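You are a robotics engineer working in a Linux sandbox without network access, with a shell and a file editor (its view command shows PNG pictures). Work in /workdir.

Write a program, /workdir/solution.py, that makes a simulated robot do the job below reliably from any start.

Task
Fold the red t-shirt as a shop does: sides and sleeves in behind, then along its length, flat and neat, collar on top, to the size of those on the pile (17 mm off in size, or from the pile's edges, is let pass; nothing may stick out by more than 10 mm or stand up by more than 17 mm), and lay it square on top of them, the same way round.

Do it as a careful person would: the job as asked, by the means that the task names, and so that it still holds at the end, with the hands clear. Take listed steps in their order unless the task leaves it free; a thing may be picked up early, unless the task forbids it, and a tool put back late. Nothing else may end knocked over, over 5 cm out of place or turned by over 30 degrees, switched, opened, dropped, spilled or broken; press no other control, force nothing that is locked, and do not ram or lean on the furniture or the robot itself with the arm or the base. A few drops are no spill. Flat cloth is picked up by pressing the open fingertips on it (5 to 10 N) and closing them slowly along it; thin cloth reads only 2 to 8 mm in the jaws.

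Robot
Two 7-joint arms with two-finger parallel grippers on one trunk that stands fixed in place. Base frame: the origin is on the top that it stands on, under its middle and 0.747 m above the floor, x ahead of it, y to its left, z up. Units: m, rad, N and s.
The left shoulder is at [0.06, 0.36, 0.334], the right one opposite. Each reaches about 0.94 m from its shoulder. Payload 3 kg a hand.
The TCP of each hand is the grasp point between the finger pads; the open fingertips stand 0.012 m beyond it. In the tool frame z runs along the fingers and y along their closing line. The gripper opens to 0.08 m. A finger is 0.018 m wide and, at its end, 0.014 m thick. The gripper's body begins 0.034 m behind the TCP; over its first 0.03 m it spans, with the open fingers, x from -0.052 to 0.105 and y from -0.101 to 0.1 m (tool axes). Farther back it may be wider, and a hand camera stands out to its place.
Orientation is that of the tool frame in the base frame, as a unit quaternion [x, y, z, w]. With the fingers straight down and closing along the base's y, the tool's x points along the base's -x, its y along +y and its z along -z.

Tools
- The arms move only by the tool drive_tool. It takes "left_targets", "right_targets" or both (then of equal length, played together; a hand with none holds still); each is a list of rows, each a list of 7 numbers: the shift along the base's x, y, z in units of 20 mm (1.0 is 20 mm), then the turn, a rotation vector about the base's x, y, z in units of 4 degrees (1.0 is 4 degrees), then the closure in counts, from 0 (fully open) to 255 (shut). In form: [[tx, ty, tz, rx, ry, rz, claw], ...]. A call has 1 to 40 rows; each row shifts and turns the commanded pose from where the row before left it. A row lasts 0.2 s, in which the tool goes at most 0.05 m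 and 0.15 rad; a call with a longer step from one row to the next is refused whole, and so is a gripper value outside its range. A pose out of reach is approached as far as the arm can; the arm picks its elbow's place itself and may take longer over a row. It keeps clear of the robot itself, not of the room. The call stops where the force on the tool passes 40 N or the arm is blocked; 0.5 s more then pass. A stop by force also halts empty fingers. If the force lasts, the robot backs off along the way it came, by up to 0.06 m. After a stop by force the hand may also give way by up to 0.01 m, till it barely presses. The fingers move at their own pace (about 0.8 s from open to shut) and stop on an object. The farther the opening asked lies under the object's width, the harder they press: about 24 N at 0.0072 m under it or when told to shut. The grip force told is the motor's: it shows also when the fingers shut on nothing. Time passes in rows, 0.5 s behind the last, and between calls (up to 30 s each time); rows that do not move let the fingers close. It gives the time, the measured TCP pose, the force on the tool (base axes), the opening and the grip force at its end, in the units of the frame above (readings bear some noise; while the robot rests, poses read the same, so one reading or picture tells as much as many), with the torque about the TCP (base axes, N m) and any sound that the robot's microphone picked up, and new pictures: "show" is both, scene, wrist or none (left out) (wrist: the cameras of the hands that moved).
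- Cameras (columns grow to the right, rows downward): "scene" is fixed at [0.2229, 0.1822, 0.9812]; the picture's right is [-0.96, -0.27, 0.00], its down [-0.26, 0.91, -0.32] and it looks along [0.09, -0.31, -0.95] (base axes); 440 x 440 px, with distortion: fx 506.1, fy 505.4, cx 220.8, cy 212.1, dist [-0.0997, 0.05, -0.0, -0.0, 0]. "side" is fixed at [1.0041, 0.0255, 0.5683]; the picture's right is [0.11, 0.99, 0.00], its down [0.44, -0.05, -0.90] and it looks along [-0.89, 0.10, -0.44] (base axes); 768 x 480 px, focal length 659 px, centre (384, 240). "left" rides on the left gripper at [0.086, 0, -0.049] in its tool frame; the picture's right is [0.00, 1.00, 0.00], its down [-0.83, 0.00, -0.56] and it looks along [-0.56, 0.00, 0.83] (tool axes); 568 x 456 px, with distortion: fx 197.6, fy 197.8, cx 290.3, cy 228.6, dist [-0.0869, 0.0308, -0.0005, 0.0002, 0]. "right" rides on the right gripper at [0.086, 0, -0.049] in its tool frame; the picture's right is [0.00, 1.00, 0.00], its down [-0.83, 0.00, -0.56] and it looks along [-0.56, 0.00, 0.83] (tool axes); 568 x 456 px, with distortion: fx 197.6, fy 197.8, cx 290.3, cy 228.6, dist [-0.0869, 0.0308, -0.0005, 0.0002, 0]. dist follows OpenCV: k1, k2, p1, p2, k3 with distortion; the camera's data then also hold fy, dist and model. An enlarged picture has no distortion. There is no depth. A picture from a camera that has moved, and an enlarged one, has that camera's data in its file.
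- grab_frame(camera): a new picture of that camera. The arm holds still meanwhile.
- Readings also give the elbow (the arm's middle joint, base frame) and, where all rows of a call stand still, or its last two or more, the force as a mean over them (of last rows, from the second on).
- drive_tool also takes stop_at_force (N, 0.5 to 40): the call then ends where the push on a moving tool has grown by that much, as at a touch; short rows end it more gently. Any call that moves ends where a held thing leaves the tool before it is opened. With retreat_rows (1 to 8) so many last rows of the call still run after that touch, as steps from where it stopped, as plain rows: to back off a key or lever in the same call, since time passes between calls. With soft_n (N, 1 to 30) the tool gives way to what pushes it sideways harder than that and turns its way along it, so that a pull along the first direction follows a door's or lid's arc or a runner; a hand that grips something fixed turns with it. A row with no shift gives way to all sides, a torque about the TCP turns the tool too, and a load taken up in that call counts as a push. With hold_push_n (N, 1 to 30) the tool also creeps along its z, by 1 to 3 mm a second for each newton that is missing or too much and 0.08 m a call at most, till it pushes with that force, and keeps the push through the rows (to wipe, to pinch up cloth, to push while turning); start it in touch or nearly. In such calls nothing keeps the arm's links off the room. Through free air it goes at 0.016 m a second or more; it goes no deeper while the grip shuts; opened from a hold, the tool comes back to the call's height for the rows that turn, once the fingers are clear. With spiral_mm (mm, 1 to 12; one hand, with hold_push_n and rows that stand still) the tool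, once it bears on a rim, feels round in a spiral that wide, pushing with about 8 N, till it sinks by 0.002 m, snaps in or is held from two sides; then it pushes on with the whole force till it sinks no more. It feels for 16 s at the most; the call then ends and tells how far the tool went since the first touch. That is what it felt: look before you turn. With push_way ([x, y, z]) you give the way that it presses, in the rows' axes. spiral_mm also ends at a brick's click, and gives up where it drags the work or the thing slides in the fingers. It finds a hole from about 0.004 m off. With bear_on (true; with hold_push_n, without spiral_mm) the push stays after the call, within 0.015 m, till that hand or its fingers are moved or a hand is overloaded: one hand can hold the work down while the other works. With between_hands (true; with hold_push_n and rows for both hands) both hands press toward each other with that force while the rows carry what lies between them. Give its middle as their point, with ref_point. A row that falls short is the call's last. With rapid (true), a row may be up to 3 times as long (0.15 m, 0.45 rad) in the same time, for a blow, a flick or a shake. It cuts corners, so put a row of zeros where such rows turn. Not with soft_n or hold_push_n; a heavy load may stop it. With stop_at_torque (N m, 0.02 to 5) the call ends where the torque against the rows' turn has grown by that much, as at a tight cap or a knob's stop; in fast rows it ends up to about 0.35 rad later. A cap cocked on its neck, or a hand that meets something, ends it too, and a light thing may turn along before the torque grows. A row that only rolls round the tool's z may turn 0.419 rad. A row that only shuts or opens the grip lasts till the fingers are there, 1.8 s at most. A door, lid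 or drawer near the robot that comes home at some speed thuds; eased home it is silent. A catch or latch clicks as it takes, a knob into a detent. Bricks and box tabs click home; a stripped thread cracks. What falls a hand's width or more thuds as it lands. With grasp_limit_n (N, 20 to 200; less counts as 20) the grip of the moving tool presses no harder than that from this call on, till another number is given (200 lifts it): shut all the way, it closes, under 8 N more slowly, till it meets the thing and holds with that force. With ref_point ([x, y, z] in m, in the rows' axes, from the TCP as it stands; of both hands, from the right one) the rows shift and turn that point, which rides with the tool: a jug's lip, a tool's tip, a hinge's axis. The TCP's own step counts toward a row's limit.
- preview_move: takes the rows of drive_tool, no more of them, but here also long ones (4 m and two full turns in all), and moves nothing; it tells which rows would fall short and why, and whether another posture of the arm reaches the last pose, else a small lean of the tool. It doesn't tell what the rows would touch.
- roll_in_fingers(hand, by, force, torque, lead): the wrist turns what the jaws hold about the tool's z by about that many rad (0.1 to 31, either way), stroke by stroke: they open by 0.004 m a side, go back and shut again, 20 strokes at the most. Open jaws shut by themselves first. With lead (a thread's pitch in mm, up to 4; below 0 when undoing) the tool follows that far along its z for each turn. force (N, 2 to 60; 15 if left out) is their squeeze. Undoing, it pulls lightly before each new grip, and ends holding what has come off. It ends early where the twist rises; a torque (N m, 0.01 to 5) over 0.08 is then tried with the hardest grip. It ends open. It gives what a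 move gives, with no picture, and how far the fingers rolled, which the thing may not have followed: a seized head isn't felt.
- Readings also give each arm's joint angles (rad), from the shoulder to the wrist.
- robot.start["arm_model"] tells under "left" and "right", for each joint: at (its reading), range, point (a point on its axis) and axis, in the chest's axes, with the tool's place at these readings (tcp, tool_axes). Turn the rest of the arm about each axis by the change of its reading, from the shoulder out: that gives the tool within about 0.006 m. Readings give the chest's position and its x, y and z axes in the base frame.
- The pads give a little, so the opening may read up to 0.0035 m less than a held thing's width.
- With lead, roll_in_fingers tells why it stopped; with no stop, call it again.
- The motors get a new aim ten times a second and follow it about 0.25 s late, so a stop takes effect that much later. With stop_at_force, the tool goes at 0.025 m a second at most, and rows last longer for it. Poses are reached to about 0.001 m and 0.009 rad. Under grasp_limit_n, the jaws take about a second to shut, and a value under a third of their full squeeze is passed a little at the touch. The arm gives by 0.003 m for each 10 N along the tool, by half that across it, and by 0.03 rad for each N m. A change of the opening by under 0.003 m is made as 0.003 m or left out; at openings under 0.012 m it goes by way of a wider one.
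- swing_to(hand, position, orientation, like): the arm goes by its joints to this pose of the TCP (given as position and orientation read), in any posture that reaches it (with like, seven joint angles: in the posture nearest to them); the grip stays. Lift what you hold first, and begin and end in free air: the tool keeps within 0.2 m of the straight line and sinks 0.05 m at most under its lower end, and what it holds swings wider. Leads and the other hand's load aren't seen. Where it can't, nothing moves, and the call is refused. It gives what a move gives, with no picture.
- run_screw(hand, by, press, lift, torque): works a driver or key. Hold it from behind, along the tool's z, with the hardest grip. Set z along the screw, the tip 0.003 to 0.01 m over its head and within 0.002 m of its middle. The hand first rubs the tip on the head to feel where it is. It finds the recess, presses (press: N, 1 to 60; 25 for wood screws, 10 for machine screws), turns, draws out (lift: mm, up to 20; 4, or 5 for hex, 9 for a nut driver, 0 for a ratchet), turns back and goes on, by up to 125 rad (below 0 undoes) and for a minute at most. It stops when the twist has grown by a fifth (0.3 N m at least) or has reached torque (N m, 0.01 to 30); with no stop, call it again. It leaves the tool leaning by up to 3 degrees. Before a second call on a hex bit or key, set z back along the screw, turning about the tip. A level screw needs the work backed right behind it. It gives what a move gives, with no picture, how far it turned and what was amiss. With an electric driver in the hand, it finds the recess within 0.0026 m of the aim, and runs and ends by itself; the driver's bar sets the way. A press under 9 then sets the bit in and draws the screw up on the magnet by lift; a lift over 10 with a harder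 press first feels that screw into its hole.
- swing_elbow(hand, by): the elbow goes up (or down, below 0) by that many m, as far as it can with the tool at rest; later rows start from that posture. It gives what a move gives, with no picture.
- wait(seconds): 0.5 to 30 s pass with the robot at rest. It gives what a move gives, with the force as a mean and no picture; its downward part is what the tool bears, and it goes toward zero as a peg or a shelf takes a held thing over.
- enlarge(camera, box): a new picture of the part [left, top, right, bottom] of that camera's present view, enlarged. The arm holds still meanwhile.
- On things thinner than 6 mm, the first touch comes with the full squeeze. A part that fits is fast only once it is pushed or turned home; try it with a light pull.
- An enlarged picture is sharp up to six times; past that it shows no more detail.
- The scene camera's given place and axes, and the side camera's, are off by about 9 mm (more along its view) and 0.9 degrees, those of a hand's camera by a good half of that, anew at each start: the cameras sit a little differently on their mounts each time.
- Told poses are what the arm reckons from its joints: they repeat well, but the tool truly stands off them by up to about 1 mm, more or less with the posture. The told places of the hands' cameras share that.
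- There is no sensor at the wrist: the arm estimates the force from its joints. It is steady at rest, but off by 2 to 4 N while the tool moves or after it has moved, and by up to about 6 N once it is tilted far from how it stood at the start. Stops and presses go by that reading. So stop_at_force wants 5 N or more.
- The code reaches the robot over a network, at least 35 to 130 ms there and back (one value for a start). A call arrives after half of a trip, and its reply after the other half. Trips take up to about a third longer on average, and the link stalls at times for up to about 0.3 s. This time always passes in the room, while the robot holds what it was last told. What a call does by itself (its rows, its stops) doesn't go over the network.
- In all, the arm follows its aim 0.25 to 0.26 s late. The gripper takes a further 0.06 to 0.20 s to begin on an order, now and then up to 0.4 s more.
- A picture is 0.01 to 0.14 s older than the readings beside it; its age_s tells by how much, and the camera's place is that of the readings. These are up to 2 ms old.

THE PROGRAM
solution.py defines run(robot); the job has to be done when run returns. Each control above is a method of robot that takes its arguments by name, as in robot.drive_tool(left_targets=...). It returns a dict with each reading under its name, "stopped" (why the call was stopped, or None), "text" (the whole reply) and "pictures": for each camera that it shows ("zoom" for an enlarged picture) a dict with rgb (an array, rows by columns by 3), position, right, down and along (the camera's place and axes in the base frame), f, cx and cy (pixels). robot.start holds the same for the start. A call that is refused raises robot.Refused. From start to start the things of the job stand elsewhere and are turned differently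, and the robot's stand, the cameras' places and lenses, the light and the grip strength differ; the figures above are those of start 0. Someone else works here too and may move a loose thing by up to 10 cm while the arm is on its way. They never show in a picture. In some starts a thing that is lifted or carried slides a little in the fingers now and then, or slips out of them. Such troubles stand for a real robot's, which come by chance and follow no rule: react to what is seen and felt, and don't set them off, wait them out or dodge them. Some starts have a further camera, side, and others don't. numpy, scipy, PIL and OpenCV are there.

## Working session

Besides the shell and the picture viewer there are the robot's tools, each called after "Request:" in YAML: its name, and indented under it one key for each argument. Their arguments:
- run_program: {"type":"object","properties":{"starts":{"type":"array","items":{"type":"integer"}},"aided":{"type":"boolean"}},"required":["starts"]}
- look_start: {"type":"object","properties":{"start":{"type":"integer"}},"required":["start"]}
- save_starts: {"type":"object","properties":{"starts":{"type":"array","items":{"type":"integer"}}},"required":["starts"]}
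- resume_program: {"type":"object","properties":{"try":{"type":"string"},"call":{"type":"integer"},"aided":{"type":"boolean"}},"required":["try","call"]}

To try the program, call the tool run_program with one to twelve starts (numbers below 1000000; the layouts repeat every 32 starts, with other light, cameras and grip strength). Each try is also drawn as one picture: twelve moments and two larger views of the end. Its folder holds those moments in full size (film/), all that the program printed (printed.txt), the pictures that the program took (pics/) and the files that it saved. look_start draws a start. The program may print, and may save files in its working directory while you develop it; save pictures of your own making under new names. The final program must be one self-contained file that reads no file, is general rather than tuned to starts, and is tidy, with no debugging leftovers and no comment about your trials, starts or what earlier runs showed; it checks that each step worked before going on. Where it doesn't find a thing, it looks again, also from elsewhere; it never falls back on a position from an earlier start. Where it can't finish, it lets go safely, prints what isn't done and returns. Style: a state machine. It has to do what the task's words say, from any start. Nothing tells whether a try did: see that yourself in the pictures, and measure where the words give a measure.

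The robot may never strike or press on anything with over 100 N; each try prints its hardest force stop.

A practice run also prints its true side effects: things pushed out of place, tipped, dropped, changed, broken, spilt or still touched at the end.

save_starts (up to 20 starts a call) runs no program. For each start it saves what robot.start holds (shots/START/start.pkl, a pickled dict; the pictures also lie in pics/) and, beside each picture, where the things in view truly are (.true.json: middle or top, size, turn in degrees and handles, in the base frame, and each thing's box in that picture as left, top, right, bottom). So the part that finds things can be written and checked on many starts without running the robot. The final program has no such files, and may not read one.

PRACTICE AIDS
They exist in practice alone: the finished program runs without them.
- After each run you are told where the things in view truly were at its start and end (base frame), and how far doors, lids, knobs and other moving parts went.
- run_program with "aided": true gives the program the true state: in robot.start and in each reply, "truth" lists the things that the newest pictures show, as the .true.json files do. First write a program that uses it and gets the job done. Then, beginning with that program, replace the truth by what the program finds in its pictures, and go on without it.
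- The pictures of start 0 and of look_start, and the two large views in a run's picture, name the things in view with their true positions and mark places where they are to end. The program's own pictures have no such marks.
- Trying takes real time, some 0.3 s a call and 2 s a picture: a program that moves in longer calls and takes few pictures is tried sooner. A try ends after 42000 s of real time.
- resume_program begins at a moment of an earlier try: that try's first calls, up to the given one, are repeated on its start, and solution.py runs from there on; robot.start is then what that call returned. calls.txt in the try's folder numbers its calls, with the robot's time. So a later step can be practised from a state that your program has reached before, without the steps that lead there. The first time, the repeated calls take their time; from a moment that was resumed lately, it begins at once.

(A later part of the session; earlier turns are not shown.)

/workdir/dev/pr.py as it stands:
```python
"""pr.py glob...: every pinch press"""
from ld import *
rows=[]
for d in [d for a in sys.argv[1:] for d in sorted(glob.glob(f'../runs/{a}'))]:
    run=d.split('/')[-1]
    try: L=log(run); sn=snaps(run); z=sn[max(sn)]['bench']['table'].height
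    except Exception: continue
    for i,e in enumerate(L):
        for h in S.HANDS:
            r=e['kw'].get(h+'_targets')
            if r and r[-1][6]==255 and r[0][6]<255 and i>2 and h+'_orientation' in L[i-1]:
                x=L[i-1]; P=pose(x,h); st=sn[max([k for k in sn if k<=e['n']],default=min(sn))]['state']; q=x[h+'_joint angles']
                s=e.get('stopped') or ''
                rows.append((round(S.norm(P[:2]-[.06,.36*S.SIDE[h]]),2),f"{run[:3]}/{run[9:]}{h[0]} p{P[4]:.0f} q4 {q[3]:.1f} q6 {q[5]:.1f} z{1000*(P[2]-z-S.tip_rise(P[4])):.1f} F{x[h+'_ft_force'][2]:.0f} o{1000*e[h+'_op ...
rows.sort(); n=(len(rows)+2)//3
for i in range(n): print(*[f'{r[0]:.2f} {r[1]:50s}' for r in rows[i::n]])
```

```bash
cd /workdir/dev; cat x_dev.py x_run.py c2.py sm.sh ld.py ov.py; ls ../runs | tail -20
```

```text
# ---- development helpers (not part of the final program) ----
import time, pickle
class Spy:
    """logs every call"""
    def __init__(s, robot):
        s._r=robot; s.start=robot.start; s.Refused=robot.Refused; s.n=0; s.moved=0; s.t0=time.time(); s.T=None; s.log=[]
        s._see(robot.start)
    def _see(s,r):
        for t in r.get('truth') or []:
            if t['name']=='red t-shirt': s.T=t
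    def __getattr__(s,name):
        f=getattr(s._r,name)
        def g(**kw):
            r=f(**kw); s.n+=1; s._see(r)
            if name in('drive_tool','swing_to'): s.moved=s.n
            e={k:v for k,v in r.items() if k not in('pictures',)}; e['call']=name; e['n']=s.n; e['kw']=kw; e['wall']=time.time()-s.t0
            s.log.append(e); pickle.dump(s.log,open('log.pkl','wb'))
            for c,p in (r.get('pictures') or {}).items():
                d={k:v for k,v in p.items() if k!='rgb'}; d['jpg']=cv2.imencode('.jpg',p['rgb'][:,:,::-1],[cv2.IMWRITE_JPEG_QUALITY,97,cv2.IMWRITE_JPEG_SAMPLING_FACTOR,cv2.IMWRITE_JPEG_SAMPLING_FACTOR_444])[1]; d['kw']={k:v for k,v in kw.items() if 'targets' not in k}
                pickle.dump(d,open(f'p{s.n:03d}_{c}.pkl','wb'))
            if r.get('stopped') and 'as much as was asked' not in r['stopped']: note('STOP',s.n,r['stopped'])
            for x in r['text'].split('\n'):
                if 'leant' in x or 'out of reach' in x or 'sound' in x: note('TEXT',s.n,x)
            return r
        return g
_notes=[]
def note(*a):
    _notes.append(' '.join(str(np.round(x,3).tolist()) if isinstance(x,(np.ndarray,float)) else str(x) for x in a)); open('notes.txt','w').write('\n'.join(_notes)+'\n')
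def rep(b,tag):
    r=b.robot; l=b.last; T=r.T
    note(f'#{r.n}',tag,'t',l['t'],'w',round(time.time()-r.t0),*[f"| {h[0]} {np.round(l[h+'_position'],3).tolist()} F{l[h+'_ft_force']} o{l[h+'_opening']}" for h in HANDS])
    if T: note('     ',T['own_corners'],T['neck'],T['lies_open'],T['top_z'])
    return T


# ---- development harness ----
import base64, zlib, traceback
def _enc(o):
    if isinstance(o,(Table,Pile,Frame)): return ('@',type(o).__name__,_enc(o.__dict__))
    if isinstance(o,dict): return {k:_enc(v) for k,v in o.items()}
    return o
def _dec(o):
    if isinstance(o,tuple) and len(o)==3 and isinstance(o[0],str) and o[0]=='@':
        x=object.__new__(globals()[o[1]]); x.__dict__.update(_dec(o[2])); return x
    if isinstance(o,dict): return {k:_dec(v) for k,v in o.items()}
    return o
class Halt(Exception): pass
def peek(job,h,eye,target,pitch=-35):
    job.bench.go({h:Way(np.array(eye,float),heading(np.array(target[:2])-eye[:2]),pitch,give=EXACT)})
def shoot(job,h,c,r):
    P=job.body.now[h].pose; R=rotation(P); d=dict(job.bench.robot.start['pictures'].get(h) or dict(rgb=np.zeros((456,568,3)),f=197.6,cx=290,cy=228))
    d.update(position=P[:3]+R@[0.086,0,-0.061],right=R@[0,1,0],down=R@[-.83,0,-.56],along=R@[-.56,0,.83])
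    job.bench.enlarged(h,Picture(d),np.array(c)+r*np.vstack([np.eye(3),-np.eye(3)]))
def run(robot):
    r=Spy(robot); job=Job(r); b=job.body; snaps={}; counts={}; r.job=job
    for key,blob in SNAPS.items():
        if len(SNAPS)==1 or abs(key-robot.start['t'])<1e-6:
            d=_dec(pickle.loads(zlib.decompress(base64.b64decode(blob))))
            job.__dict__.update(d['job']); job.bench.__dict__.update(d['bench']); b.walls=d['walls']; b.table=job.bench.table.height; b.pile=job.bench.pile
            for h in HANDS: b.now[h].claw=d['claw'][h]
            job.resume=getattr(job,CONF.get('state') or d['state'])
    def wrapstate(name):
        f=getattr(Job,name)
        def g(self):
            counts[name]=counts.get(name,0)+1
            if self.bench.pile is not None:
                snaps.setdefault(r.moved,_enc(dict(state=name,job={k:v for k,v in self.__dict__.items() if k not in('bench','body','outline','resume')},claw={h:b.now[h].claw for h in HANDS},
                    bench={k:v for k,v in self.bench.__dict__.items() if k not in('robot','body')},walls=b.walls,t=b.last['t'])))
                pickle.dump(snaps,open('snaps.pkl','wb'))
            T=r.T; note(f'#{r.n} (m{r.moved}) {name} t',b.last['t'],'w',round(time.time()-r.t0),*(['open',T['lies_open'],'top',T['top_z']] if T else []))
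            if counts[name]>CONF.get('most',{}).get(name,999) or b.last['t']-robot.start['t']>CONF.get('seconds',1e9) and name not in CONF.get('free',()): raise Halt
            return f(self)
        g.__name__=name; setattr(Job,name,g)
    for name in STATES:
        if hasattr(Job,name): wrapstate(name)
    job.resume=getattr(job,job.resume.__name__)
    begin0=Body.begin
    def begin(self,P):
        if len(next(iter(P.ways.values())))>4: note('   plan',P.index,'cost',round(P.cost,1),*[f'{h[0]} {np.round(w[2].tip[:2],3).tolist()}{[round(a) for a in (w[2].yaw,w[2].pitch)]}->{np.round(w[-3].tip,3).tolist()}{[round(a) for a in (w[-3].yaw,w[-3].pitch,w[-3].roll)]}' for h,w in P.ways.items()])
        return begin0(self,P)
    Body.begin=begin
    move0=Body.move
    def move(self,ways,**k):
        if any(w.claw==SHUT for v in ways.values() for w in v): note('   press',*[f"{h[0]} z{self.tip(h)[2]-self.table-tip_rise(self.now[h].pose[4]):.4f} y{job.bench.yielded(h):.4f} F{self.last[h+'_ft_force']}" for h in ways])
        n=len(next(iter(ways.values())))
        if CONF.get('watch') and getattr(job,'watching',None) and len(ways)==1 and job.watching not in ways and job.bench.holds(*ways) and all(w.give==EXACT for v in ways.values() for w in v):
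            for i in range(n):
                s=move0(self,part(ways,i,i+1),**k); c=self.tip(*ways); shoot(job,job.watching,at(c,max(c[2]-0.1,0.08)),0.2)
                if s: return s
            return s
        if CONF.get('film') and n>4 and 'side' in robot.start['pictures'] and all(w.give==EXACT for v in ways.values() for w in v):
            for i in range(0,n,CONF['film']):
                s=move0(self,part(ways,i,i+CONF['film']),**k); r.grab_frame(camera='side')
                if s: return s
            return s
        s=move0(self,ways,**k)
        if any(w.claw==SHUT for v in ways.values() for w in v): note('   shut',*[self.opening(h) for h in ways])
        if 'stop_at_force' in k: note('   touch',*[f"{h[0]} {np.round(self.tip(h),4).tolist()} F{self.last[h+'_ft_force']}" for h in ways])
        return s
    Body.move=move
    globals()['print']=lambda *a:(note('PRINT',*a),__import__('builtins').print(*a))
    try: CONF.get('go',Job.run)(job)
    except Halt: note('HALT')
    except Exception: note('CRASH',traceback.format_exc()); raise
    note('END t',b.last['t'],'w',round(time.time()-r.t0))
STATES='survey gauge make_room measure_pile inspect gather draw_out turn_round spread lay_by_hem lay_by_shoulders fold_side check_folds slide fold_length check_packet fetch_pile return_pile carry check_pile pat relay nudge search recover give_up finish'.split()
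def views(job):
    b=job.body; p=job.bench.pile; h=job.bench.nearest_first(p.middle)[0]; r=job.bench.robot
    note('pile',p.middle,p.frame.angle,p.size,p.top); note(r.T); n=0
    for a in (0,-45*SIDE[h],90*SIDE[h],-80*SIDE[h]):
        try: peek(job,h,at(p.middle+0.27*direction(a),p.top+0.12),p.middle,-38); shoot(job,h,at(p.middle,p.top),0.15); n+=1
        except Trouble as e: pass
        if n>1: break
def go(job):
    try: job.run()
    except Halt: note('HALT')
    if job.outline is not None and job.bench.pile.beside(job.outline.middle)<0.02 or 'back in' in job.undone: job.bench.look_at_pile(is_red); views(job)
# sm.sh RUN: one line of states for each try
for d in /workdir/runs/$1_start*; do echo "== $(basename $d): $(grep '^#\|^END\|HALT\|CRASH' $d/notes.txt | awk '/^#/{ if($3=="inspect") printf "(%s) ",$9; else if($3!~/survey|gauge|make_room|check_folds|measure_pile|finish/) printf "%s:%s ",$3,substr($2,3,length($2)-3); next}{printf "%s ",$0}' | sed 's/fold_//g;s/lay_by_//g;s/_out//g')"; grep '^PRINT\|^TEXT\|Error' $d/notes.txt | cut -c1-170 | uniq; done
"""loads the program's modules and saved pictures"""
import glob,types,pickle,cv2,numpy as np,sys,os
from scipy.spatial.transform import Rotation
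S=types.ModuleType('S'); exec(compile(''.join(open(f).read() for f in sorted(glob.glob('/workdir/dev/m[0-9]*.py'))),'S','exec'),S.__dict__)
def raw(f):
    d=pickle.load(open(f,'rb')); d['rgb']=cv2.imdecode(d['jpg'],1)[:,:,::-1]; return d
def pic(f): return S.Picture(raw(f))
def log(run): return pickle.load(open(f'/workdir/runs/{run}/log.pkl','rb'))
def pose(e,h):
    R=Rotation.from_quat(e[h+'_orientation']).as_matrix(); y,p,r=Rotation.from_matrix(R@S.FINGERS_DOWN).as_euler('ZYX',degrees=True)
    return np.r_[np.array(e[h+'_position'])+0.012*R[:,2],y,p,-r]
def dec(o):
    if isinstance(o,tuple) and len(o)==3 and isinstance(o[0],str) and o[0]=='@':
        x=object.__new__(getattr(S,o[1])); x.__dict__.update(dec(o[2])); return x
    if isinstance(o,dict): return {k:dec(v) for k,v in o.items()}
    return o
def snaps(run): return dec(pickle.load(open(f'/workdir/runs/{run}/snaps.pkl','rb')))
def sheet(ims,cols,w,h,out='/workdir/v/a.png'):
    rows=(len(ims)+cols-1)//cols; o=np.zeros((rows*h,cols*w,3),np.uint8)
    for i,im in enumerate(ims):
        im,txt=im if isinstance(im,tuple) else (im,'')
        s=min(w/im.shape[1],h/im.shape[0]); im=cv2.resize(np.ascontiguousarray(im),(int(im.shape[1]*s),int(im.shape[0]*s)),interpolation=cv2.INTER_AREA)
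        for k,t in enumerate(txt.split('\n')): cv2.putText(im,t,(3,13+14*k),0,0.42,(0,0,0),3); cv2.putText(im,t,(3,13+14*k),0,0.42,(255,255,0),1)
        o[i//cols*h:i//cols*h+im.shape[0],i%cols*w:i%cols*w+im.shape[1]]=im
    cv2.imwrite(out,o[:,:,::-1])
"""ov.py run... : every look of these runs, rectified, with outline, truth and the following pinch"""
from ld import *
def looks(run):
    L=log(run); sn=snaps(run); out=[]
    for i,e in enumerate(L):
        if e['call']=='enlarge' and L[i-1]['call']=='enlarge' :
            k=max([k for k in sn if k<=e['n']],default=min(sn)); b=sn[k]['bench']; ps=[]
            for j in(i-1,i):
                h=L[j]['kw']['camera']; p=pic(f'/workdir/runs/{run}/p{j+1:03d}_zoom.pkl'); m=[x for x in L[:j] if h+'_orientation' in x]
                if m: p.position+=S.rotation(pose(m[-1],h))@b['camera_shifts'][h]
                ps.append(p)
            T=[t for x in L[:i+1] for t in x.get('truth') or [] if t['name']=='red t-shirt']
            grips=[]
            for x in L[i+1:]:
                if x['call']=='enlarge': break
                hs=[h for h in S.HANDS if x['kw'].get(h+'_targets') and x['kw'][h+'_targets'][-1][6]==255]
                if hs: grips=[pose(x,h) for h in hs]; break
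            out.append((e['n'],ps,b,T[-1] if T else None,grips))
    return out
def draw(ps,b,T,grips,half=None,fit=True):
    tb=b['table']; z=tb.height+0.005
    r=S.Outline(ps,S.is_red,z,tb,S.Grid(*S.WORK_AREA,0.005)); lo,hi=r.points.min(0),r.points.max(0); half=half or (hi-lo).max()/2+0.04; c=(lo+hi)/2
    o=S.Outline(ps,S.is_red,z,tb,S.Grid(lo-.05,hi+.05,0.0015)); g=S.Grid(c-half,c+half,half/300)
    p=min(ps,key=lambda p:S.norm(p.position[:2]-c)); im=g.flatten(p,z)[0].copy()
    px=lambda xy:np.int32(g.index(xy)[...,::-1]*8)
    for k in cv2.findContours(o.mask.astype(np.uint8),0,1)[0]: cv2.polylines(im,[px(o.grid.low+k[:,0,::-1]*o.grid.cell)],1,(0,255,0),1,cv2.LINE_AA,3)
    if T:
        for i,q in enumerate(T['own_corners']+[T['neck']]): cv2.circle(im,tuple(px(q[:2])),24,(0,0,255),-1,8,3)
    for P in grips:
        d=S.direction(P[3]+90)*0.018; cv2.line(im,tuple(px(P[:2]-d)),tuple(px(P[:2]+d)),(0,255,255),2,8,3)
    im=np.ascontiguousarray(im[::-1,::-1])
    if T:
        for i,q in enumerate(T['own_corners']+[T['neck']]): cv2.putText(im,'0123N'[i],tuple(600-px(q[:2])//8+4),0,0.6,(0,0,255),2)
    return im,o
if __name__=='__main__':
    ims=[]
    for a in sys.argv[2:]:
        run,*sel=a.split(':'); ls=looks(run)
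        for n,ps,b,T,grips in ([ls[int(i)] for i in sel[0].split(',') if -len(ls)<=int(i)<len(ls)] if sel else ls[1:]):
            im,o=draw(ps,b,T,grips); ims.append((im,f'{run} #{n} A{o.area:.3f}'+(f" open {T['lies_open']} top {T['top_z']-b['table'].height:.3f}" if T else '')))
    c=int(sys.argv[1]); w=min(600,1500//c); sheet(ims,c,w,w)
040_start54
041_start54
042_start54
043_start54
044_start54
045_start54
046_start54
047_start54
048_start54
049_start54
050_start54
051_start64
051_start65
051_start68
051_start69
051_start76
051_start80
052_start68
052_start69
052_start80
```

```bash
cd /workdir/dev; sh sm.sh 051; python3 ov.py 5 051_start64 051_start68
```

```text
== 051_start64: (0.22) draw:22 (0.44) spread:38 (0.42) draw:56 (0.41) spread:73 (0.48) spread:91 (0.59) hem:108 (0.93) hem:123 (0.96) side:137 side:153 length:170 slide:170 length:186 recover:198 length:202 recover:215 length:219 recover:232 length:236 recover:248 length:252 recover:264 HALT END t 411.4 w 2378 
PRINT fold_length: a pinch took no cloth
== 051_start65: (0.22) draw:22 (0.44) spread:38 (0.51) draw:56 (0.46) spread:73 (0.34) draw:90 (0.37) spread:107 (0.41) draw:125 (0.37) spread:141 (0.42) draw:157 (0.4) HALT END t 269.0 w 1763 
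== 051_start68: (0.22) draw:22 gather:22 (0.22) draw:40 (0.35) spread:56 (0.72) spread:74 (0.71) hem:93 recover:105 (0.7) hem:109 (0.92) hem:123 recover:134 (0.92) hem:138 recover:149 (0.92) hem:153 (0.88) HALT END t 319.8 w 1893 
PRINT lay_by_hem: a move was stopped: stopped in row 5 (right hand): the force on the tool passed its limit at 46 N (the readings are from after the stop); the commanded 
PRINT lay_by_hem: a move was stopped: stopped in row 2 (left hand): the force on the tool passed its limit at 58 N (the readings are from after the stop); the commanded p
PRINT lay_by_hem: a move was stopped: stopped in row 1 (left hand): the force on the tool passed its limit at 49 N (the readings are from after the stop); the commanded p
== 051_start69: (0.22) draw:46 gather:46 (0.22) draw:63 (0.42) spread:80 (0.74) spread:96 (0.69) hem:114 recover:126 (0.69) hem:130 recover:141 (0.68) hem:145 recover:156 (0.69) hem:160 (0.91) hem:174 recover:185 (0.91) HALT END t 293.9 w 1558 
PRINT lay_by_hem: a move was stopped: stopped in row 1 (right hand): the force on the tool passed its limit at 59 N (the readings are from after the stop); the commanded 
PRINT lay_by_hem: a pinch took no cloth
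PRINT lay_by_hem: a move was stopped: stopped in row 5 (right hand): the force on the tool passed its limit at 55 N (the readings are from after the stop); the commanded 
PRINT lay_by_hem: a move was stopped: stopped in row 1 (left hand): the force on the tool passed its limit at 79 N (the readings are from after the stop); the commanded p
== 051_start76: (0.22) draw:22 recover:36 (0.22) draw:39 (0.46) spread:56 (0.7) hem:73 (0.92) hem:88 recover:88 (0.92) hem:93 recover:93 (0.92) hem:98 recover:98 (0.92) hem:103 recover:103 HALT END t 229.5 w 914 
PRINT draw_out: a move was stopped: stopped in row 5 (right hand): the force on the tool passed its limit at 48 N (the readings are from after the stop); the commanded po
PRINT lay_by_hem: not enough room for the left arm near [0.06 0.12 0.08]
== 051_start80: (0.22) draw:22 (0.47) spread:38 (0.56) spread:55 (0.33) draw:73 (0.36) spread:90 (0.48) draw:108 (0.36) spread:125 recover:139 (0.36) spread:143 recover:157 (0.36) spread:161 (0.48) HALT END t 258.5 w 1827 
PRINT spread: a move was stopped: stopped in row 4 (right hand): the force on the tool passed its limit at 47 N (the readings are from after the stop); the commanded pose
PRINT spread: a move was stopped: stopped in row 3 (left hand): the force on the tool passed its limit at 53 N (the readings are from after the stop); the commanded pose 
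```

View /workdir/v/a.png

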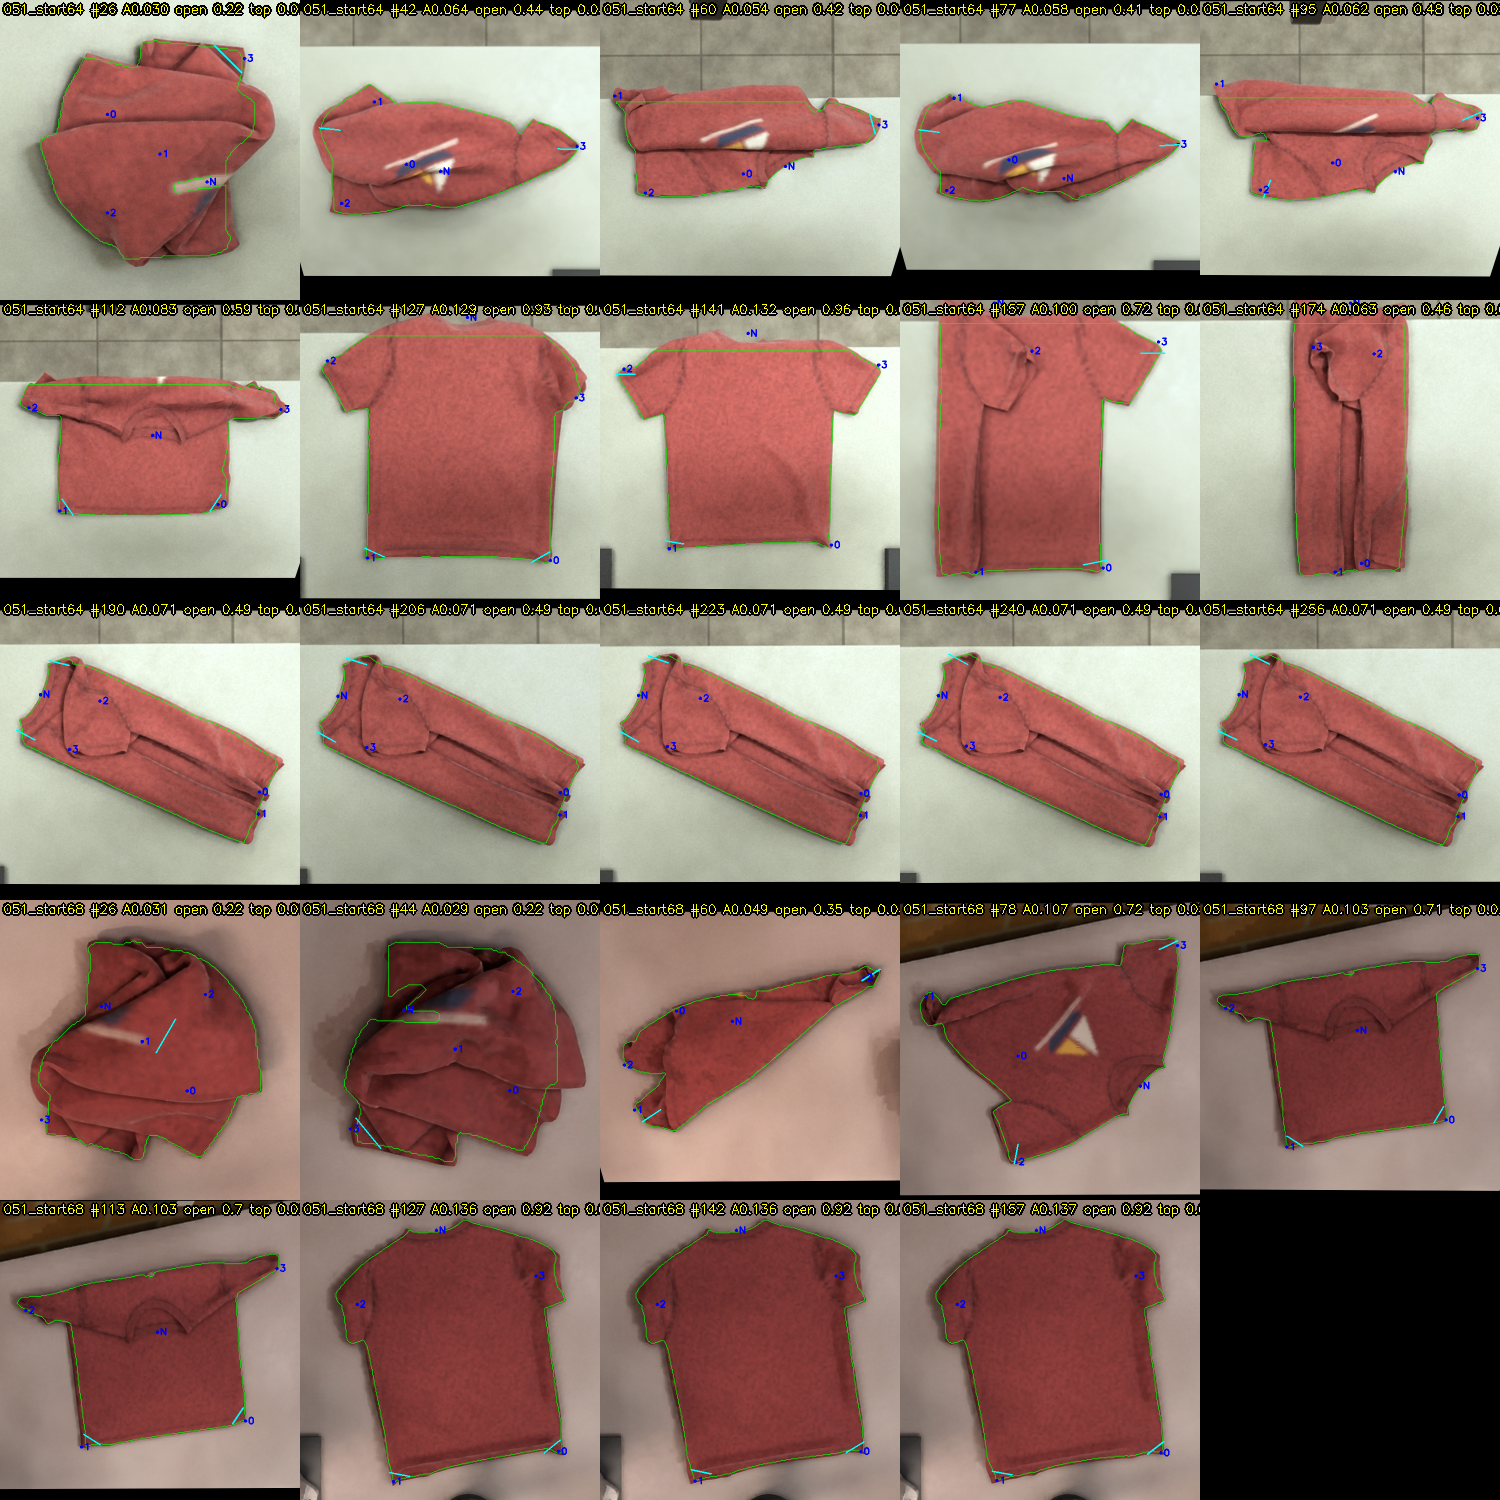

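```bash
cd /workdir/dev; python3 ov.py 6 051_start65:2,3,4,5,6,7,8,9 051_start80:2,3,4,5,6,7,8,-1 051_start69:-8,-7,-6,-1 051_start76:3,4,5,6
```

```text
(no output)
```

View /workdir/v/a.png

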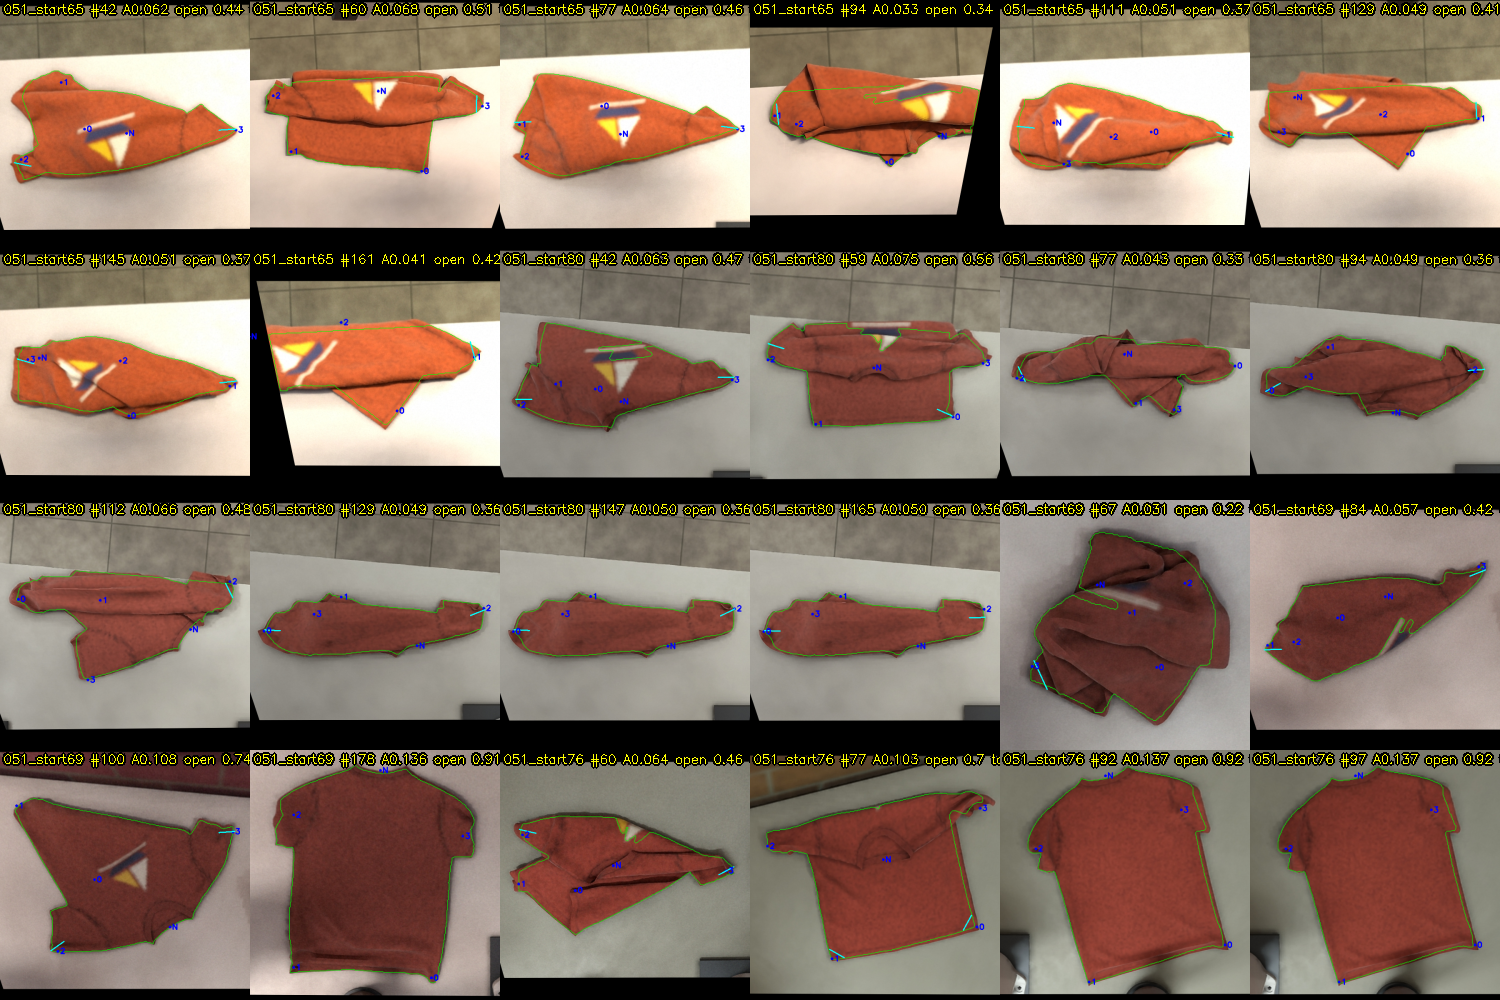

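```bash
cd /workdir/dev; for d in ../runs/051_start*; do echo $d $(ls $d/pics | grep -c side); grep 'touch' $d/notes.txt; done; python3 pr.py '051_start*' | head -100
```

```text
../runs/051_start64 2
   touch l [0.4242, 0.2127, -0.0067] F[2.2, -0.6, -0.3]
   touch r [0.3998, -0.1503, -0.0069] F[1.1, -0.3, 2.3]
../runs/051_start65 2
   touch l [0.4002, 0.0006, -0.0017] F[-1.1, -1.1, 0.3]
   touch r [0.4, -0.1, -0.0018] F[-1.4, -1.2, 1.6]
../runs/051_start68 2
   touch l [0.3998, 0.1001, -0.0025] F[1.7, -0.7, -0.2]
   touch r [0.4249, -0.0992, -0.0031] F[0.2, -0.5, 0.7]
../runs/051_start69 2
   touch l [0.3994, 0.0995, -0.0037] F[-2.6, -2.8, -0.9]
   touch r [0.413, -0.0881, -0.0038] F[-0.3, 0.0, 0.3]
../runs/051_start76 2
   touch l [0.3992, 0.1001, -0.008] F[-0.5, 0.4, 1.0]
   touch r [0.4622, -0.0741, -0.0079] F[-2.1, 0.6, 1.0]
../runs/051_start80 2
   touch l [0.3873, 0.1628, -0.0083] F[-1.4, 0.5, -0.5]
   touch r [0.3633, -0.1622, -0.0075] F[-0.6, 0.3, -2.6]
0.22 051/68r p31 q4 2.9 q6 0.5 z2.0 F6 o2.5             0.33 051/69l p13 q4 2.7 q6 0.3 z2.8 F6 o29.9            0.41 051/64l p5 q4 2.6 q6 0.2 z4.1 F7 o4.1             
0.22 051/68r p32 q4 2.9 q6 0.5 z2.1 F7 o29.8            0.33 051/69r p13 q4 2.7 q6 0.3 z1.5 F4 o4.6 STOP55      0.41 051/65l p6 q4 2.6 q6 0.3 z4.1 F6 o3.4             
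0.23 051/68r p30 q4 2.9 q6 0.5 z1.7 F2 o24.8            0.33 051/69r p14 q4 2.7 q6 0.3 z1.5 F11 o3.6            0.41 051/80l p6 q4 2.6 q6 0.3 z1.7 F2 o3.2             
0.24 051/64r p30 q4 2.8 q6 0.5 z3.8 F2 o4.3             0.33 051/80l p10 q4 2.8 q6 0.2 z1.2 F25 o24.8 STOP53    0.41 051/80r p-1 q4 2.6 q6 0.1 z2.5 F4 o3.2            
0.24 051/68l p35 q4 2.8 q6 0.5 z1.9 F26 o29.6 STOP49    0.33 051/80l p18 q4 2.7 q6 0.4 z2.3 F3 o3.5             0.42 051/65r p2 q4 2.6 q6 0.1 z3.1 F5 o3.7             
0.24 051/68l p37 q4 2.9 q6 0.5 z1.5 F22 o24.4 STOP58    0.33 051/80r p1 q4 2.9 q6 -0.1 z2.3 F3 o3.8             0.42 051/65r p2 q4 2.6 q6 0.2 z2.4 F5 o3.8             
0.25 051/64l p30 q4 2.8 q6 0.5 z2.4 F8 o2.1             0.34 051/69l p1 q4 2.8 q6 -0.0 z2.2 F4 o2.9             0.43 051/65r p1 q4 2.6 q6 0.2 z2.1 F9 o2.2             
0.25 051/68l p35 q4 2.8 q6 0.6 z2.5 F4 o2.1             0.34 051/69l p11 q4 2.7 q6 0.3 z2.9 F4 o4.0             0.43 051/65r p2 q4 2.5 q6 0.2 z3.3 F4 o3.5             
0.29 051/76r p19 q4 2.8 q6 0.4 z2.2 F7 o2.8             0.34 051/69r p13 q4 2.7 q6 0.3 z2.0 F5 o3.5             0.45 051/64l p1 q4 2.5 q6 0.2 z2.0 F6 o2.7             
0.30 051/65r p18 q4 2.8 q6 0.4 z3.4 F5 o3.7             0.34 051/69r p14 q4 2.7 q6 0.3 z1.6 F4 o30.0 STOP59     0.45 051/64r p1 q4 2.5 q6 0.2 z1.9 F6 o2.1             
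0.31 051/64r p17 q4 2.7 q6 0.4 z2.0 F8 o3.9             0.34 051/76l p13 q4 2.7 q6 0.3 z2.6 F3 o1.9             0.45 051/76l p1 q4 2.5 q6 0.2 z4.7 F2 o3.4             
0.31 051/64r p17 q4 2.8 q6 0.4 z2.5 F1 o2.9             0.35 051/64l p-0 q4 2.8 q6 -0.0 z4.8 F6 o3.4            0.46 051/64r p0 q4 2.5 q6 0.2 z3.8 F6 o2.7             
0.31 051/65r p17 q4 2.8 q6 0.4 z2.6 F4 o3.2             0.35 051/64l p-1 q4 2.8 q6 -0.1 z4.3 F6 o2.9            0.46 051/64r p1 q4 2.5 q6 0.2 z2.0 F5 o4.1             
0.31 051/65r p17 q4 2.8 q6 0.4 z2.8 F3 o2.7             0.35 051/64l p-1 q4 2.8 q6 -0.1 z4.5 F6 o2.9            0.46 051/64r p2 q4 2.4 q6 0.2 z4.1 F4 o2.9             
0.31 051/65r p17 q4 2.8 q6 0.4 z4.3 F6 o4.3             0.35 051/64l p-2 q4 2.8 q6 -0.1 z4.5 F4 o1.8            0.46 051/69r p2 q4 2.5 q6 0.3 z3.5 F1 o3.8             
0.31 051/80r p17 q4 2.7 q6 0.4 z2.2 F5 o4.2             0.35 051/64l p-2 q4 2.8 q6 -0.1 z4.7 F4 o2.2            0.48 051/68r p-0 q4 2.4 q6 0.2 z3.9 F5 o3.4            
0.31 051/80r p17 q4 2.7 q6 0.4 z2.5 F1 o3.5             0.35 051/64r p10 q4 2.7 q6 0.3 z2.6 F2 o3.6             0.49 051/68r p2 q4 2.4 q6 0.3 z4.6 F2 o3.4             
0.32 051/64l p15 q4 2.7 q6 0.3 z2.4 F5 o2.9             0.35 051/68l p12 q4 2.7 q6 0.3 z1.8 F7 o3.8             0.50 051/69r p-0 q4 2.3 q6 0.3 z22.5 F3 o7.6           
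0.32 051/65l p15 q4 2.8 q6 0.3 z4.0 F7 o4.6             0.35 051/80l p2 q4 2.8 q6 -0.0 z3.4 F6 o3.5             0.51 051/69r p-16 q4 2.5 q6 -0.2 z2.0 F4 o4.0          
0.32 051/68l p16 q4 2.7 q6 0.4 z2.2 F7 o2.1             0.36 051/64l p1 q4 2.8 q6 0.0 z2.1 F9 o3.4              0.52 051/64l p-2 q4 2.3 q6 0.3 z1.8 F8 o3.4            
0.32 051/68l p16 q4 2.7 q6 0.4 z2.9 F2 o2.7             0.36 051/68l p-1 q4 2.8 q6 0.0 z4.4 F7 o4.6             0.52 051/64r p-4 q4 2.3 q6 0.3 z2.0 F4 o2.1            
0.32 051/68r p14 q4 2.8 q6 0.4 z20.8 F5 o7.8            0.36 051/68r p10 q4 2.7 q6 0.3 z1.5 F9 o4.4 STOP46      0.52 051/69r p1 q4 2.3 q6 0.3 z1.6 F5 o3.5             
0.32 051/80l p11 q4 2.8 q6 0.2 z1.6 F12 o17.5           0.36 051/68r p10 q4 2.7 q6 0.3 z1.9 F5 o4.4             0.63 051/68r p-17 q4 2.1 q6 0.1 z1.5 F5 o3.2           
0.32 051/80l p14 q4 2.7 q6 0.3 z1.9 F6 o3.5             0.36 051/76r p10 q4 2.7 q6 0.3 z0.8 F4 o4.0             0.69 051/64r p33 q4 1.1 q6 1.2 z3.9 F2 o0.0            
0.32 051/80r p16 q4 2.7 q6 0.4 z2.0 F7 o14.3 STOP47     0.36 051/76r p10 q4 2.7 q6 0.3 z1.3 F5 o4.0 STOP48      0.69 051/80r p-0 q4 1.6 q6 0.7 z2.2 F4 o4.6            
0.32 051/80r p16 q4 2.7 q6 0.4 z2.2 F1 o24.1            0.36 051/76r p9 q4 2.7 q6 0.2 z2.5 F10 o4.0             0.70 051/64r p34 q4 1.0 q6 1.3 z2.9 F6 o0.0            
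0.32 051/80r p16 q4 2.7 q6 0.4 z2.5 F8 o3.5             0.36 051/80r p1 q4 2.7 q6 0.0 z3.3 F2 o2.1              0.71 051/64r p35 q4 0.9 q6 1.3 z2.9 F5 o0.0            
0.33 051/69l p12 q4 2.7 q6 0.3 z2.3 F7 o0.0             0.37 051/65l p8 q4 2.7 q6 0.2 z2.9 F9 o3.0              0.71 051/65r p-2 q4 1.4 q6 0.8 z2.3 F8 o1.9            
0.33 051/69l p13 q4 2.7 q6 0.3 z2.3 F11 o2.5            0.39 051/64l p7 q4 2.6 q6 0.2 z3.6 F4 o3.8              0.72 051/64r p33 q4 1.0 q6 1.2 z4.6 F4 o0.0            
0.33 051/69l p13 q4 2.7 q6 0.3 z2.3 F7 o3.6             0.39 051/65l p6 q4 2.6 q6 0.2 z2.1 F7 o4.2              0.72 051/64r p33 q4 1.1 q6 1.1 z3.5 F3 o0.0            
```

```bash
cd /workdir/dev; cat c10.py; for d in ../runs/052_start*; do echo $d; cut -c1-160 $d/notes.txt | head -40; done
```

```text
def go(job):
    job.survey(); job.gauge(); B=job.bench; b=job.body; z=B.table.height
    cloth=B.look(0.02).points[::40]
    h='left' if B.table.far>0.58 else 'right'
    for r,pitch in ((0.33,14),(0.33,0),(0.25,32)):
        spots=[(a,b.arms[h].foot+r*direction(a)) for a in range(-60,61,10)]
        a,spot=max(spots,key=lambda s:min(np.linalg.norm(cloth-s[1],axis=1).min(),B.table.inset(s[1])+.06,B.pile.beside(s[1]),0.17-abs(s[0])/3000))
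        B.go({h:Way(at(spot,z+0.09),a,pitch,give=EXACT)})
        f=z+tip_rise(pitch)
        b.move({h:[Way(at(spot,f+0.02),claw=160),Way(at(spot,f+0.009),speed=0.04),Way(at(spot,f+0.006),speed=0.013)]})
        y0=B.yielded(h); seq=[]
        while B.yielded(h)-y0<0.0007 and len(seq)<12:
            s=b.move({h:[Way(b.now[h].pose[:3]-0.001*UP)]}); seq.append(f"{1000*(b.tip(h)[2]-f):.1f}/{1000*(B.yielded(h)-y0):.1f}/{b.last[h+'_ft_force'][2]:.0f}"+('S' if s else ''))
        zc=b.tip(h)[2]; note('r',r,'p',pitch,'y0',round(1000*y0,1),*seq)
        for pre in (0.0004,0.001,0.002):
            out=[]
            for claws in ([160]*6,[179,198,217,255],[160]*4):
                s=b.move({h:[Way(at(spot,zc-y0-pre),claw=c,speed=0.005) for c in claws]}); out.append(f"{1000*(b.tip(h)[2]-f):.1f}/F{b.last[h+'_ft_force'][2]:.0f}/o{1000*b.opening(h):.0f}"+('S' if s else ''))
            note('    pre',str(pre),*out)
        b.move({h:[Way(at(spot,z+0.13))]})
../runs/052_start68
#0 (m0) survey t 0.0 w 0 open 0.22 top 0.061
#3 (m1) gauge t 2.5 w 3 open 0.22 top 0.061
   touch l [0.4002, 0.0998, -0.0025] F[0.9, 0.2, 1.6]
   touch r [0.4245, -0.0996, -0.0031] F[0.1, -0.6, -0.2]
r 0.33 p 14 y0 -0.1 4.3/-0.6/0 3.4/-0.5/0 2.3/-0.6/1 1.4/-0.5/0 0.4/-0.5/-0 0.3/0.4/3 0.3/1.4/6
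   press l z0.0003 y0.0003 F[-0.4, -0.8, 3.4]
   shut 0.0
    pre 0.0004 0.3/F3/o30 0.3/F4/o0 0.3/F4/o30
   press l z0.0003 y0.0009 F[0.7, -1.9, 3.8]
   shut 0.0
    pre 0.001 0.3/F4/o30 0.3/F4/o0 0.3/F0/o30
   press l z0.0003 y0.0019 F[-1.0, -1.4, 6.4]
   shut 0.0
    pre 0.002 0.3/F6/o30 0.1/F6/o0 0.1/F-0/o30
r 0.33 p 0 y0 -0.4 4.7/0.1/1 3.6/0.0/1 2.6/0.0/0 1.5/-0.1/1 0.4/-0.2/2 0.1/0.5/6 0.0/1.4/7
   press l z0.0000 y0.0000 F[0.9, 0.7, 5.1]
   shut 0.0
    pre 0.0004 0.0/F5/o30 0.1/F2/o0 0.0/F2/o30
   press l z0.0000 y0.0006 F[0.2, 0.3, 5.0]
   shut 0.0
    pre 0.001 0.0/F5/o30 0.0/F5/o0 0.0/F1/o30
   press l z0.0000 y0.0016 F[-1.1, -0.1, 7.5]
STOP 62 stopped in row 4 (left hand): the force on the tool passed its limit at 45 N (the readings are from after the stop); the commanded pose is now the measu
   shut 0.0
    pre 0.002 0.0/F8/o30 -0.1/F2/o0S -0.1/F8/o30
r 0.25 p 32 y0 -0.3 4.7/-0.0/0 3.6/-0.1/2 2.6/-0.1/1 1.7/0.0/-0 0.5/-0.2/0 0.6/0.9/0
   press l z0.0006 y0.0001 F[2.0, -1.8, 0.4]
   shut 0.0
    pre 0.0004 0.6/F0/o30 0.5/F0/o0 0.5/F0/o30
   press l z0.0005 y0.0006 F[2.0, -1.7, 0.5]
   shut 0.0
    pre 0.001 0.5/F0/o30 0.3/F1/o0 0.3/F1/o30
   press l z0.0003 y0.0014 F[1.0, -1.1, 4.5]
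   shut 0.0
    pre 0.002 0.3/F4/o30 0.2/F4/o0 0.2/F1/o30
END t 102.9 w 68
../runs/052_start69
#0 (m0) survey t 0.0 w 0 open 0.22 top 0.06
#3 (m1) gauge t 2.4 w 3 open 0.22 top 0.06
   touch l [0.4001, 0.1003, -0.0034] F[-2.4, -2.7, -0.9]
   touch r [0.413, -0.0879, -0.0039] F[1.3, -0.2, 0.5]
r 0.33 p 14 y0 -0.1 4.8/-0.1/2 4.0/0.1/2 3.1/0.2/1 1.6/-0.3/2 0.8/-0.1/2 0.0/0.1/3 0.0/1.1/6
   press l z0.0000 y0.0003 F[-1.0, -1.7, 2.0]
   shut 0.0
    pre 0.0004 0.0/F2/o30 0.0/F2/o0 0.0/F2/o30
   press l z0.0000 y0.0009 F[-1.6, -1.7, 5.1]
   shut 0.0
    pre 0.001 0.0/F5/o30 0.0/F5/o0 0.0/F5/o29
   press l z-0.0001 y0.0018 F[-3.0, 3.7, 8.2]
   shut 0.0
    pre 0.002 -0.1/F8/o29 0.0/F8/o0 0.0/F1/o30
r 0.33 p 0 y0 0.1 5.2/0.1/1 4.0/-0.1/1 2.9/-0.2/1 1.8/-0.3/2 0.8/-0.3/2 0.0/-0.1/2 -0.1/0.8/5
   press l z-0.0001 y0.0005 F[-0.8, -2.2, 2.2]
   shut 0.0
    pre 0.0004 -0.1/F2/o30 -0.1/F2/o0 -0.1/F2/o30
   press l z-0.0001 y0.0011 F[-1.5, -2.3, 5.5]
STOP 59 stopped in row 3 (left hand): the force on the tool passed its limit at 40 N (the readings are from after the stop); the commanded pose is now the measu
   shut 0.012
    pre 0.001 -0.1/F6/o30 -0.1/F1/o12S -0.1/F4/o30
   press l z-0.0001 y0.0021 F[-5.9, -3.7, 7.9]
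STOP 62 stopped in row 3 (left hand): the force on the tool passed its limit at 59 N (the readings are from after the stop); the commanded pose is now the measu
   shut 0.018
    pre 0.002 -0.1/F8/o30 -0.1/F1/o18S -0.1/F8/o30
CRASH Traceback (most recent call last):
  File "solution.py", line 1939, in run
    try: CONF.get('go',Job.run)(job)
         ~~~~~~~~~~~~~~~~~~~~~~^^^^^
  File "solution.py", line 1963, in go
    b.move({h:[Way(at(spot,z+0.13))]})
    ~~~~~~^^^^^^^^^^^^^^^^^^^^^^^^^^^^
  File "solution.py", line 1933, in move
    s=move0(self,ways,**k)
  File "solution.py", line 484, in move
    stances = self.rows(ways)
  File "solution.py", line 379, in rows
    raise NoWay(f"not enough {kind} for the {hand} arm near {np.round(place, 2)}")
<run_path>.NoWay: not enough aim for the left arm near [0.39 0.36 0.08]
../runs/052_start80
#0 (m0) survey t 0.0 w 0 open 0.22 top 0.056
#3 (m1) gauge t 2.0 w 3 open 0.22 top 0.056
   touch l [0.3874, 0.1632, -0.008] F[-1.3, 1.0, -0.5]
   touch r [0.3629, -0.162, -0.008] F[-0.5, -1.0, -1.9]
r 0.33 p 14 y0 -0.3 5.3/0.6/-0 4.0/0.3/-1 3.1/0.4/-1 2.0/0.3/-0 1.0/0.3/-0 0.2/0.5/0 0.1/1.4/4
   press r z0.0001 y0.0001 F[0.0, -0.8, 0.8]
   shut 0.0
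    pre 0.0004 0.1/F1/o30 0.1/F1/o0 0.1/F1/o30
   press r z0.0001 y0.0007 F[-0.8, -1.1, 3.8]
   shut 0.0
    pre 0.001 0.1/F4/o30 0.1/F4/o0 0.1/F4/o30
   press r z0.0001 y0.0017 F[-1.8, -1.4, 7.7]
   shut 0.0
    pre 0.002 0.1/F8/o30 0.2/F8/o0 0.2/F1/o30
r 0.33 p 0 y0 0.0 5.0/0.0/-1 3.7/-0.3/-1 2.9/-0.1/-1 1.8/-0.2/-1 0.9/-0.1/-1 0.1/0.1/-0 0.0/1.0/3
   press r z0.0000 y0.0004 F[-0.8, -1.2, 2.4]
   shut 0.0
    pre 0.0004 0.0/F2/o30 0.0/F-0/o0 0.0/F-0/o30
   press r z0.0000 y0.0010 F[-0.9, -1.2, 2.5]
STOP 59 stopped in row 4 (right hand): the force on the tool passed its limit at 40 N (the readings are from after the stop); the commanded pose is now the meas
   shut 0.0
    pre 0.001 0.0/F2/o30 0.0/F-1/o0S 0.1/F2/o30
   press r z0.0001 y0.0021 F[2.0, -3.3, 5.0]
STOP 62 stopped in row 1 (right hand): the force on the tool passed its limit at 53 N (the readings are from after the stop); the commanded pose is now the meas
   shut 0.024
    pre 0.002 0.1/F5/o30 -0.1/F-1/o24S -0.1/F5/o30
r 0.25 p 32 y0 -0.2 4.5/-0.3/-1 3.8/0.0/-1 2.4/-0.4/-1 1.6/-0.2/-1 0.5/-0.3/-1 0.3/0.5/2 0.3/1.5/3
   press r z0.0003 y0.0002 F[-2.4, 0.4, 3.3]
   shut 0.0
    pre 0.0004 0.3/F3/o30 0.4/F-0/o0 0.4/F-0/o30
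   press r z0.0003 y0.0008 F[-2.2, 0.3, 3.3]
   shut 0.0
    pre 0.001 0.3/F3/o30 0.2/F4/o0 0.3/F-1/o30
   press r z0.0002 y0.0017 F[-3.2, 0.2, 7.1]
   shut 0.0
    pre 0.002 0.2/F7/o30 0.1/F6/o0 0.1/F-0/o30
END t 100.8 w 66
```

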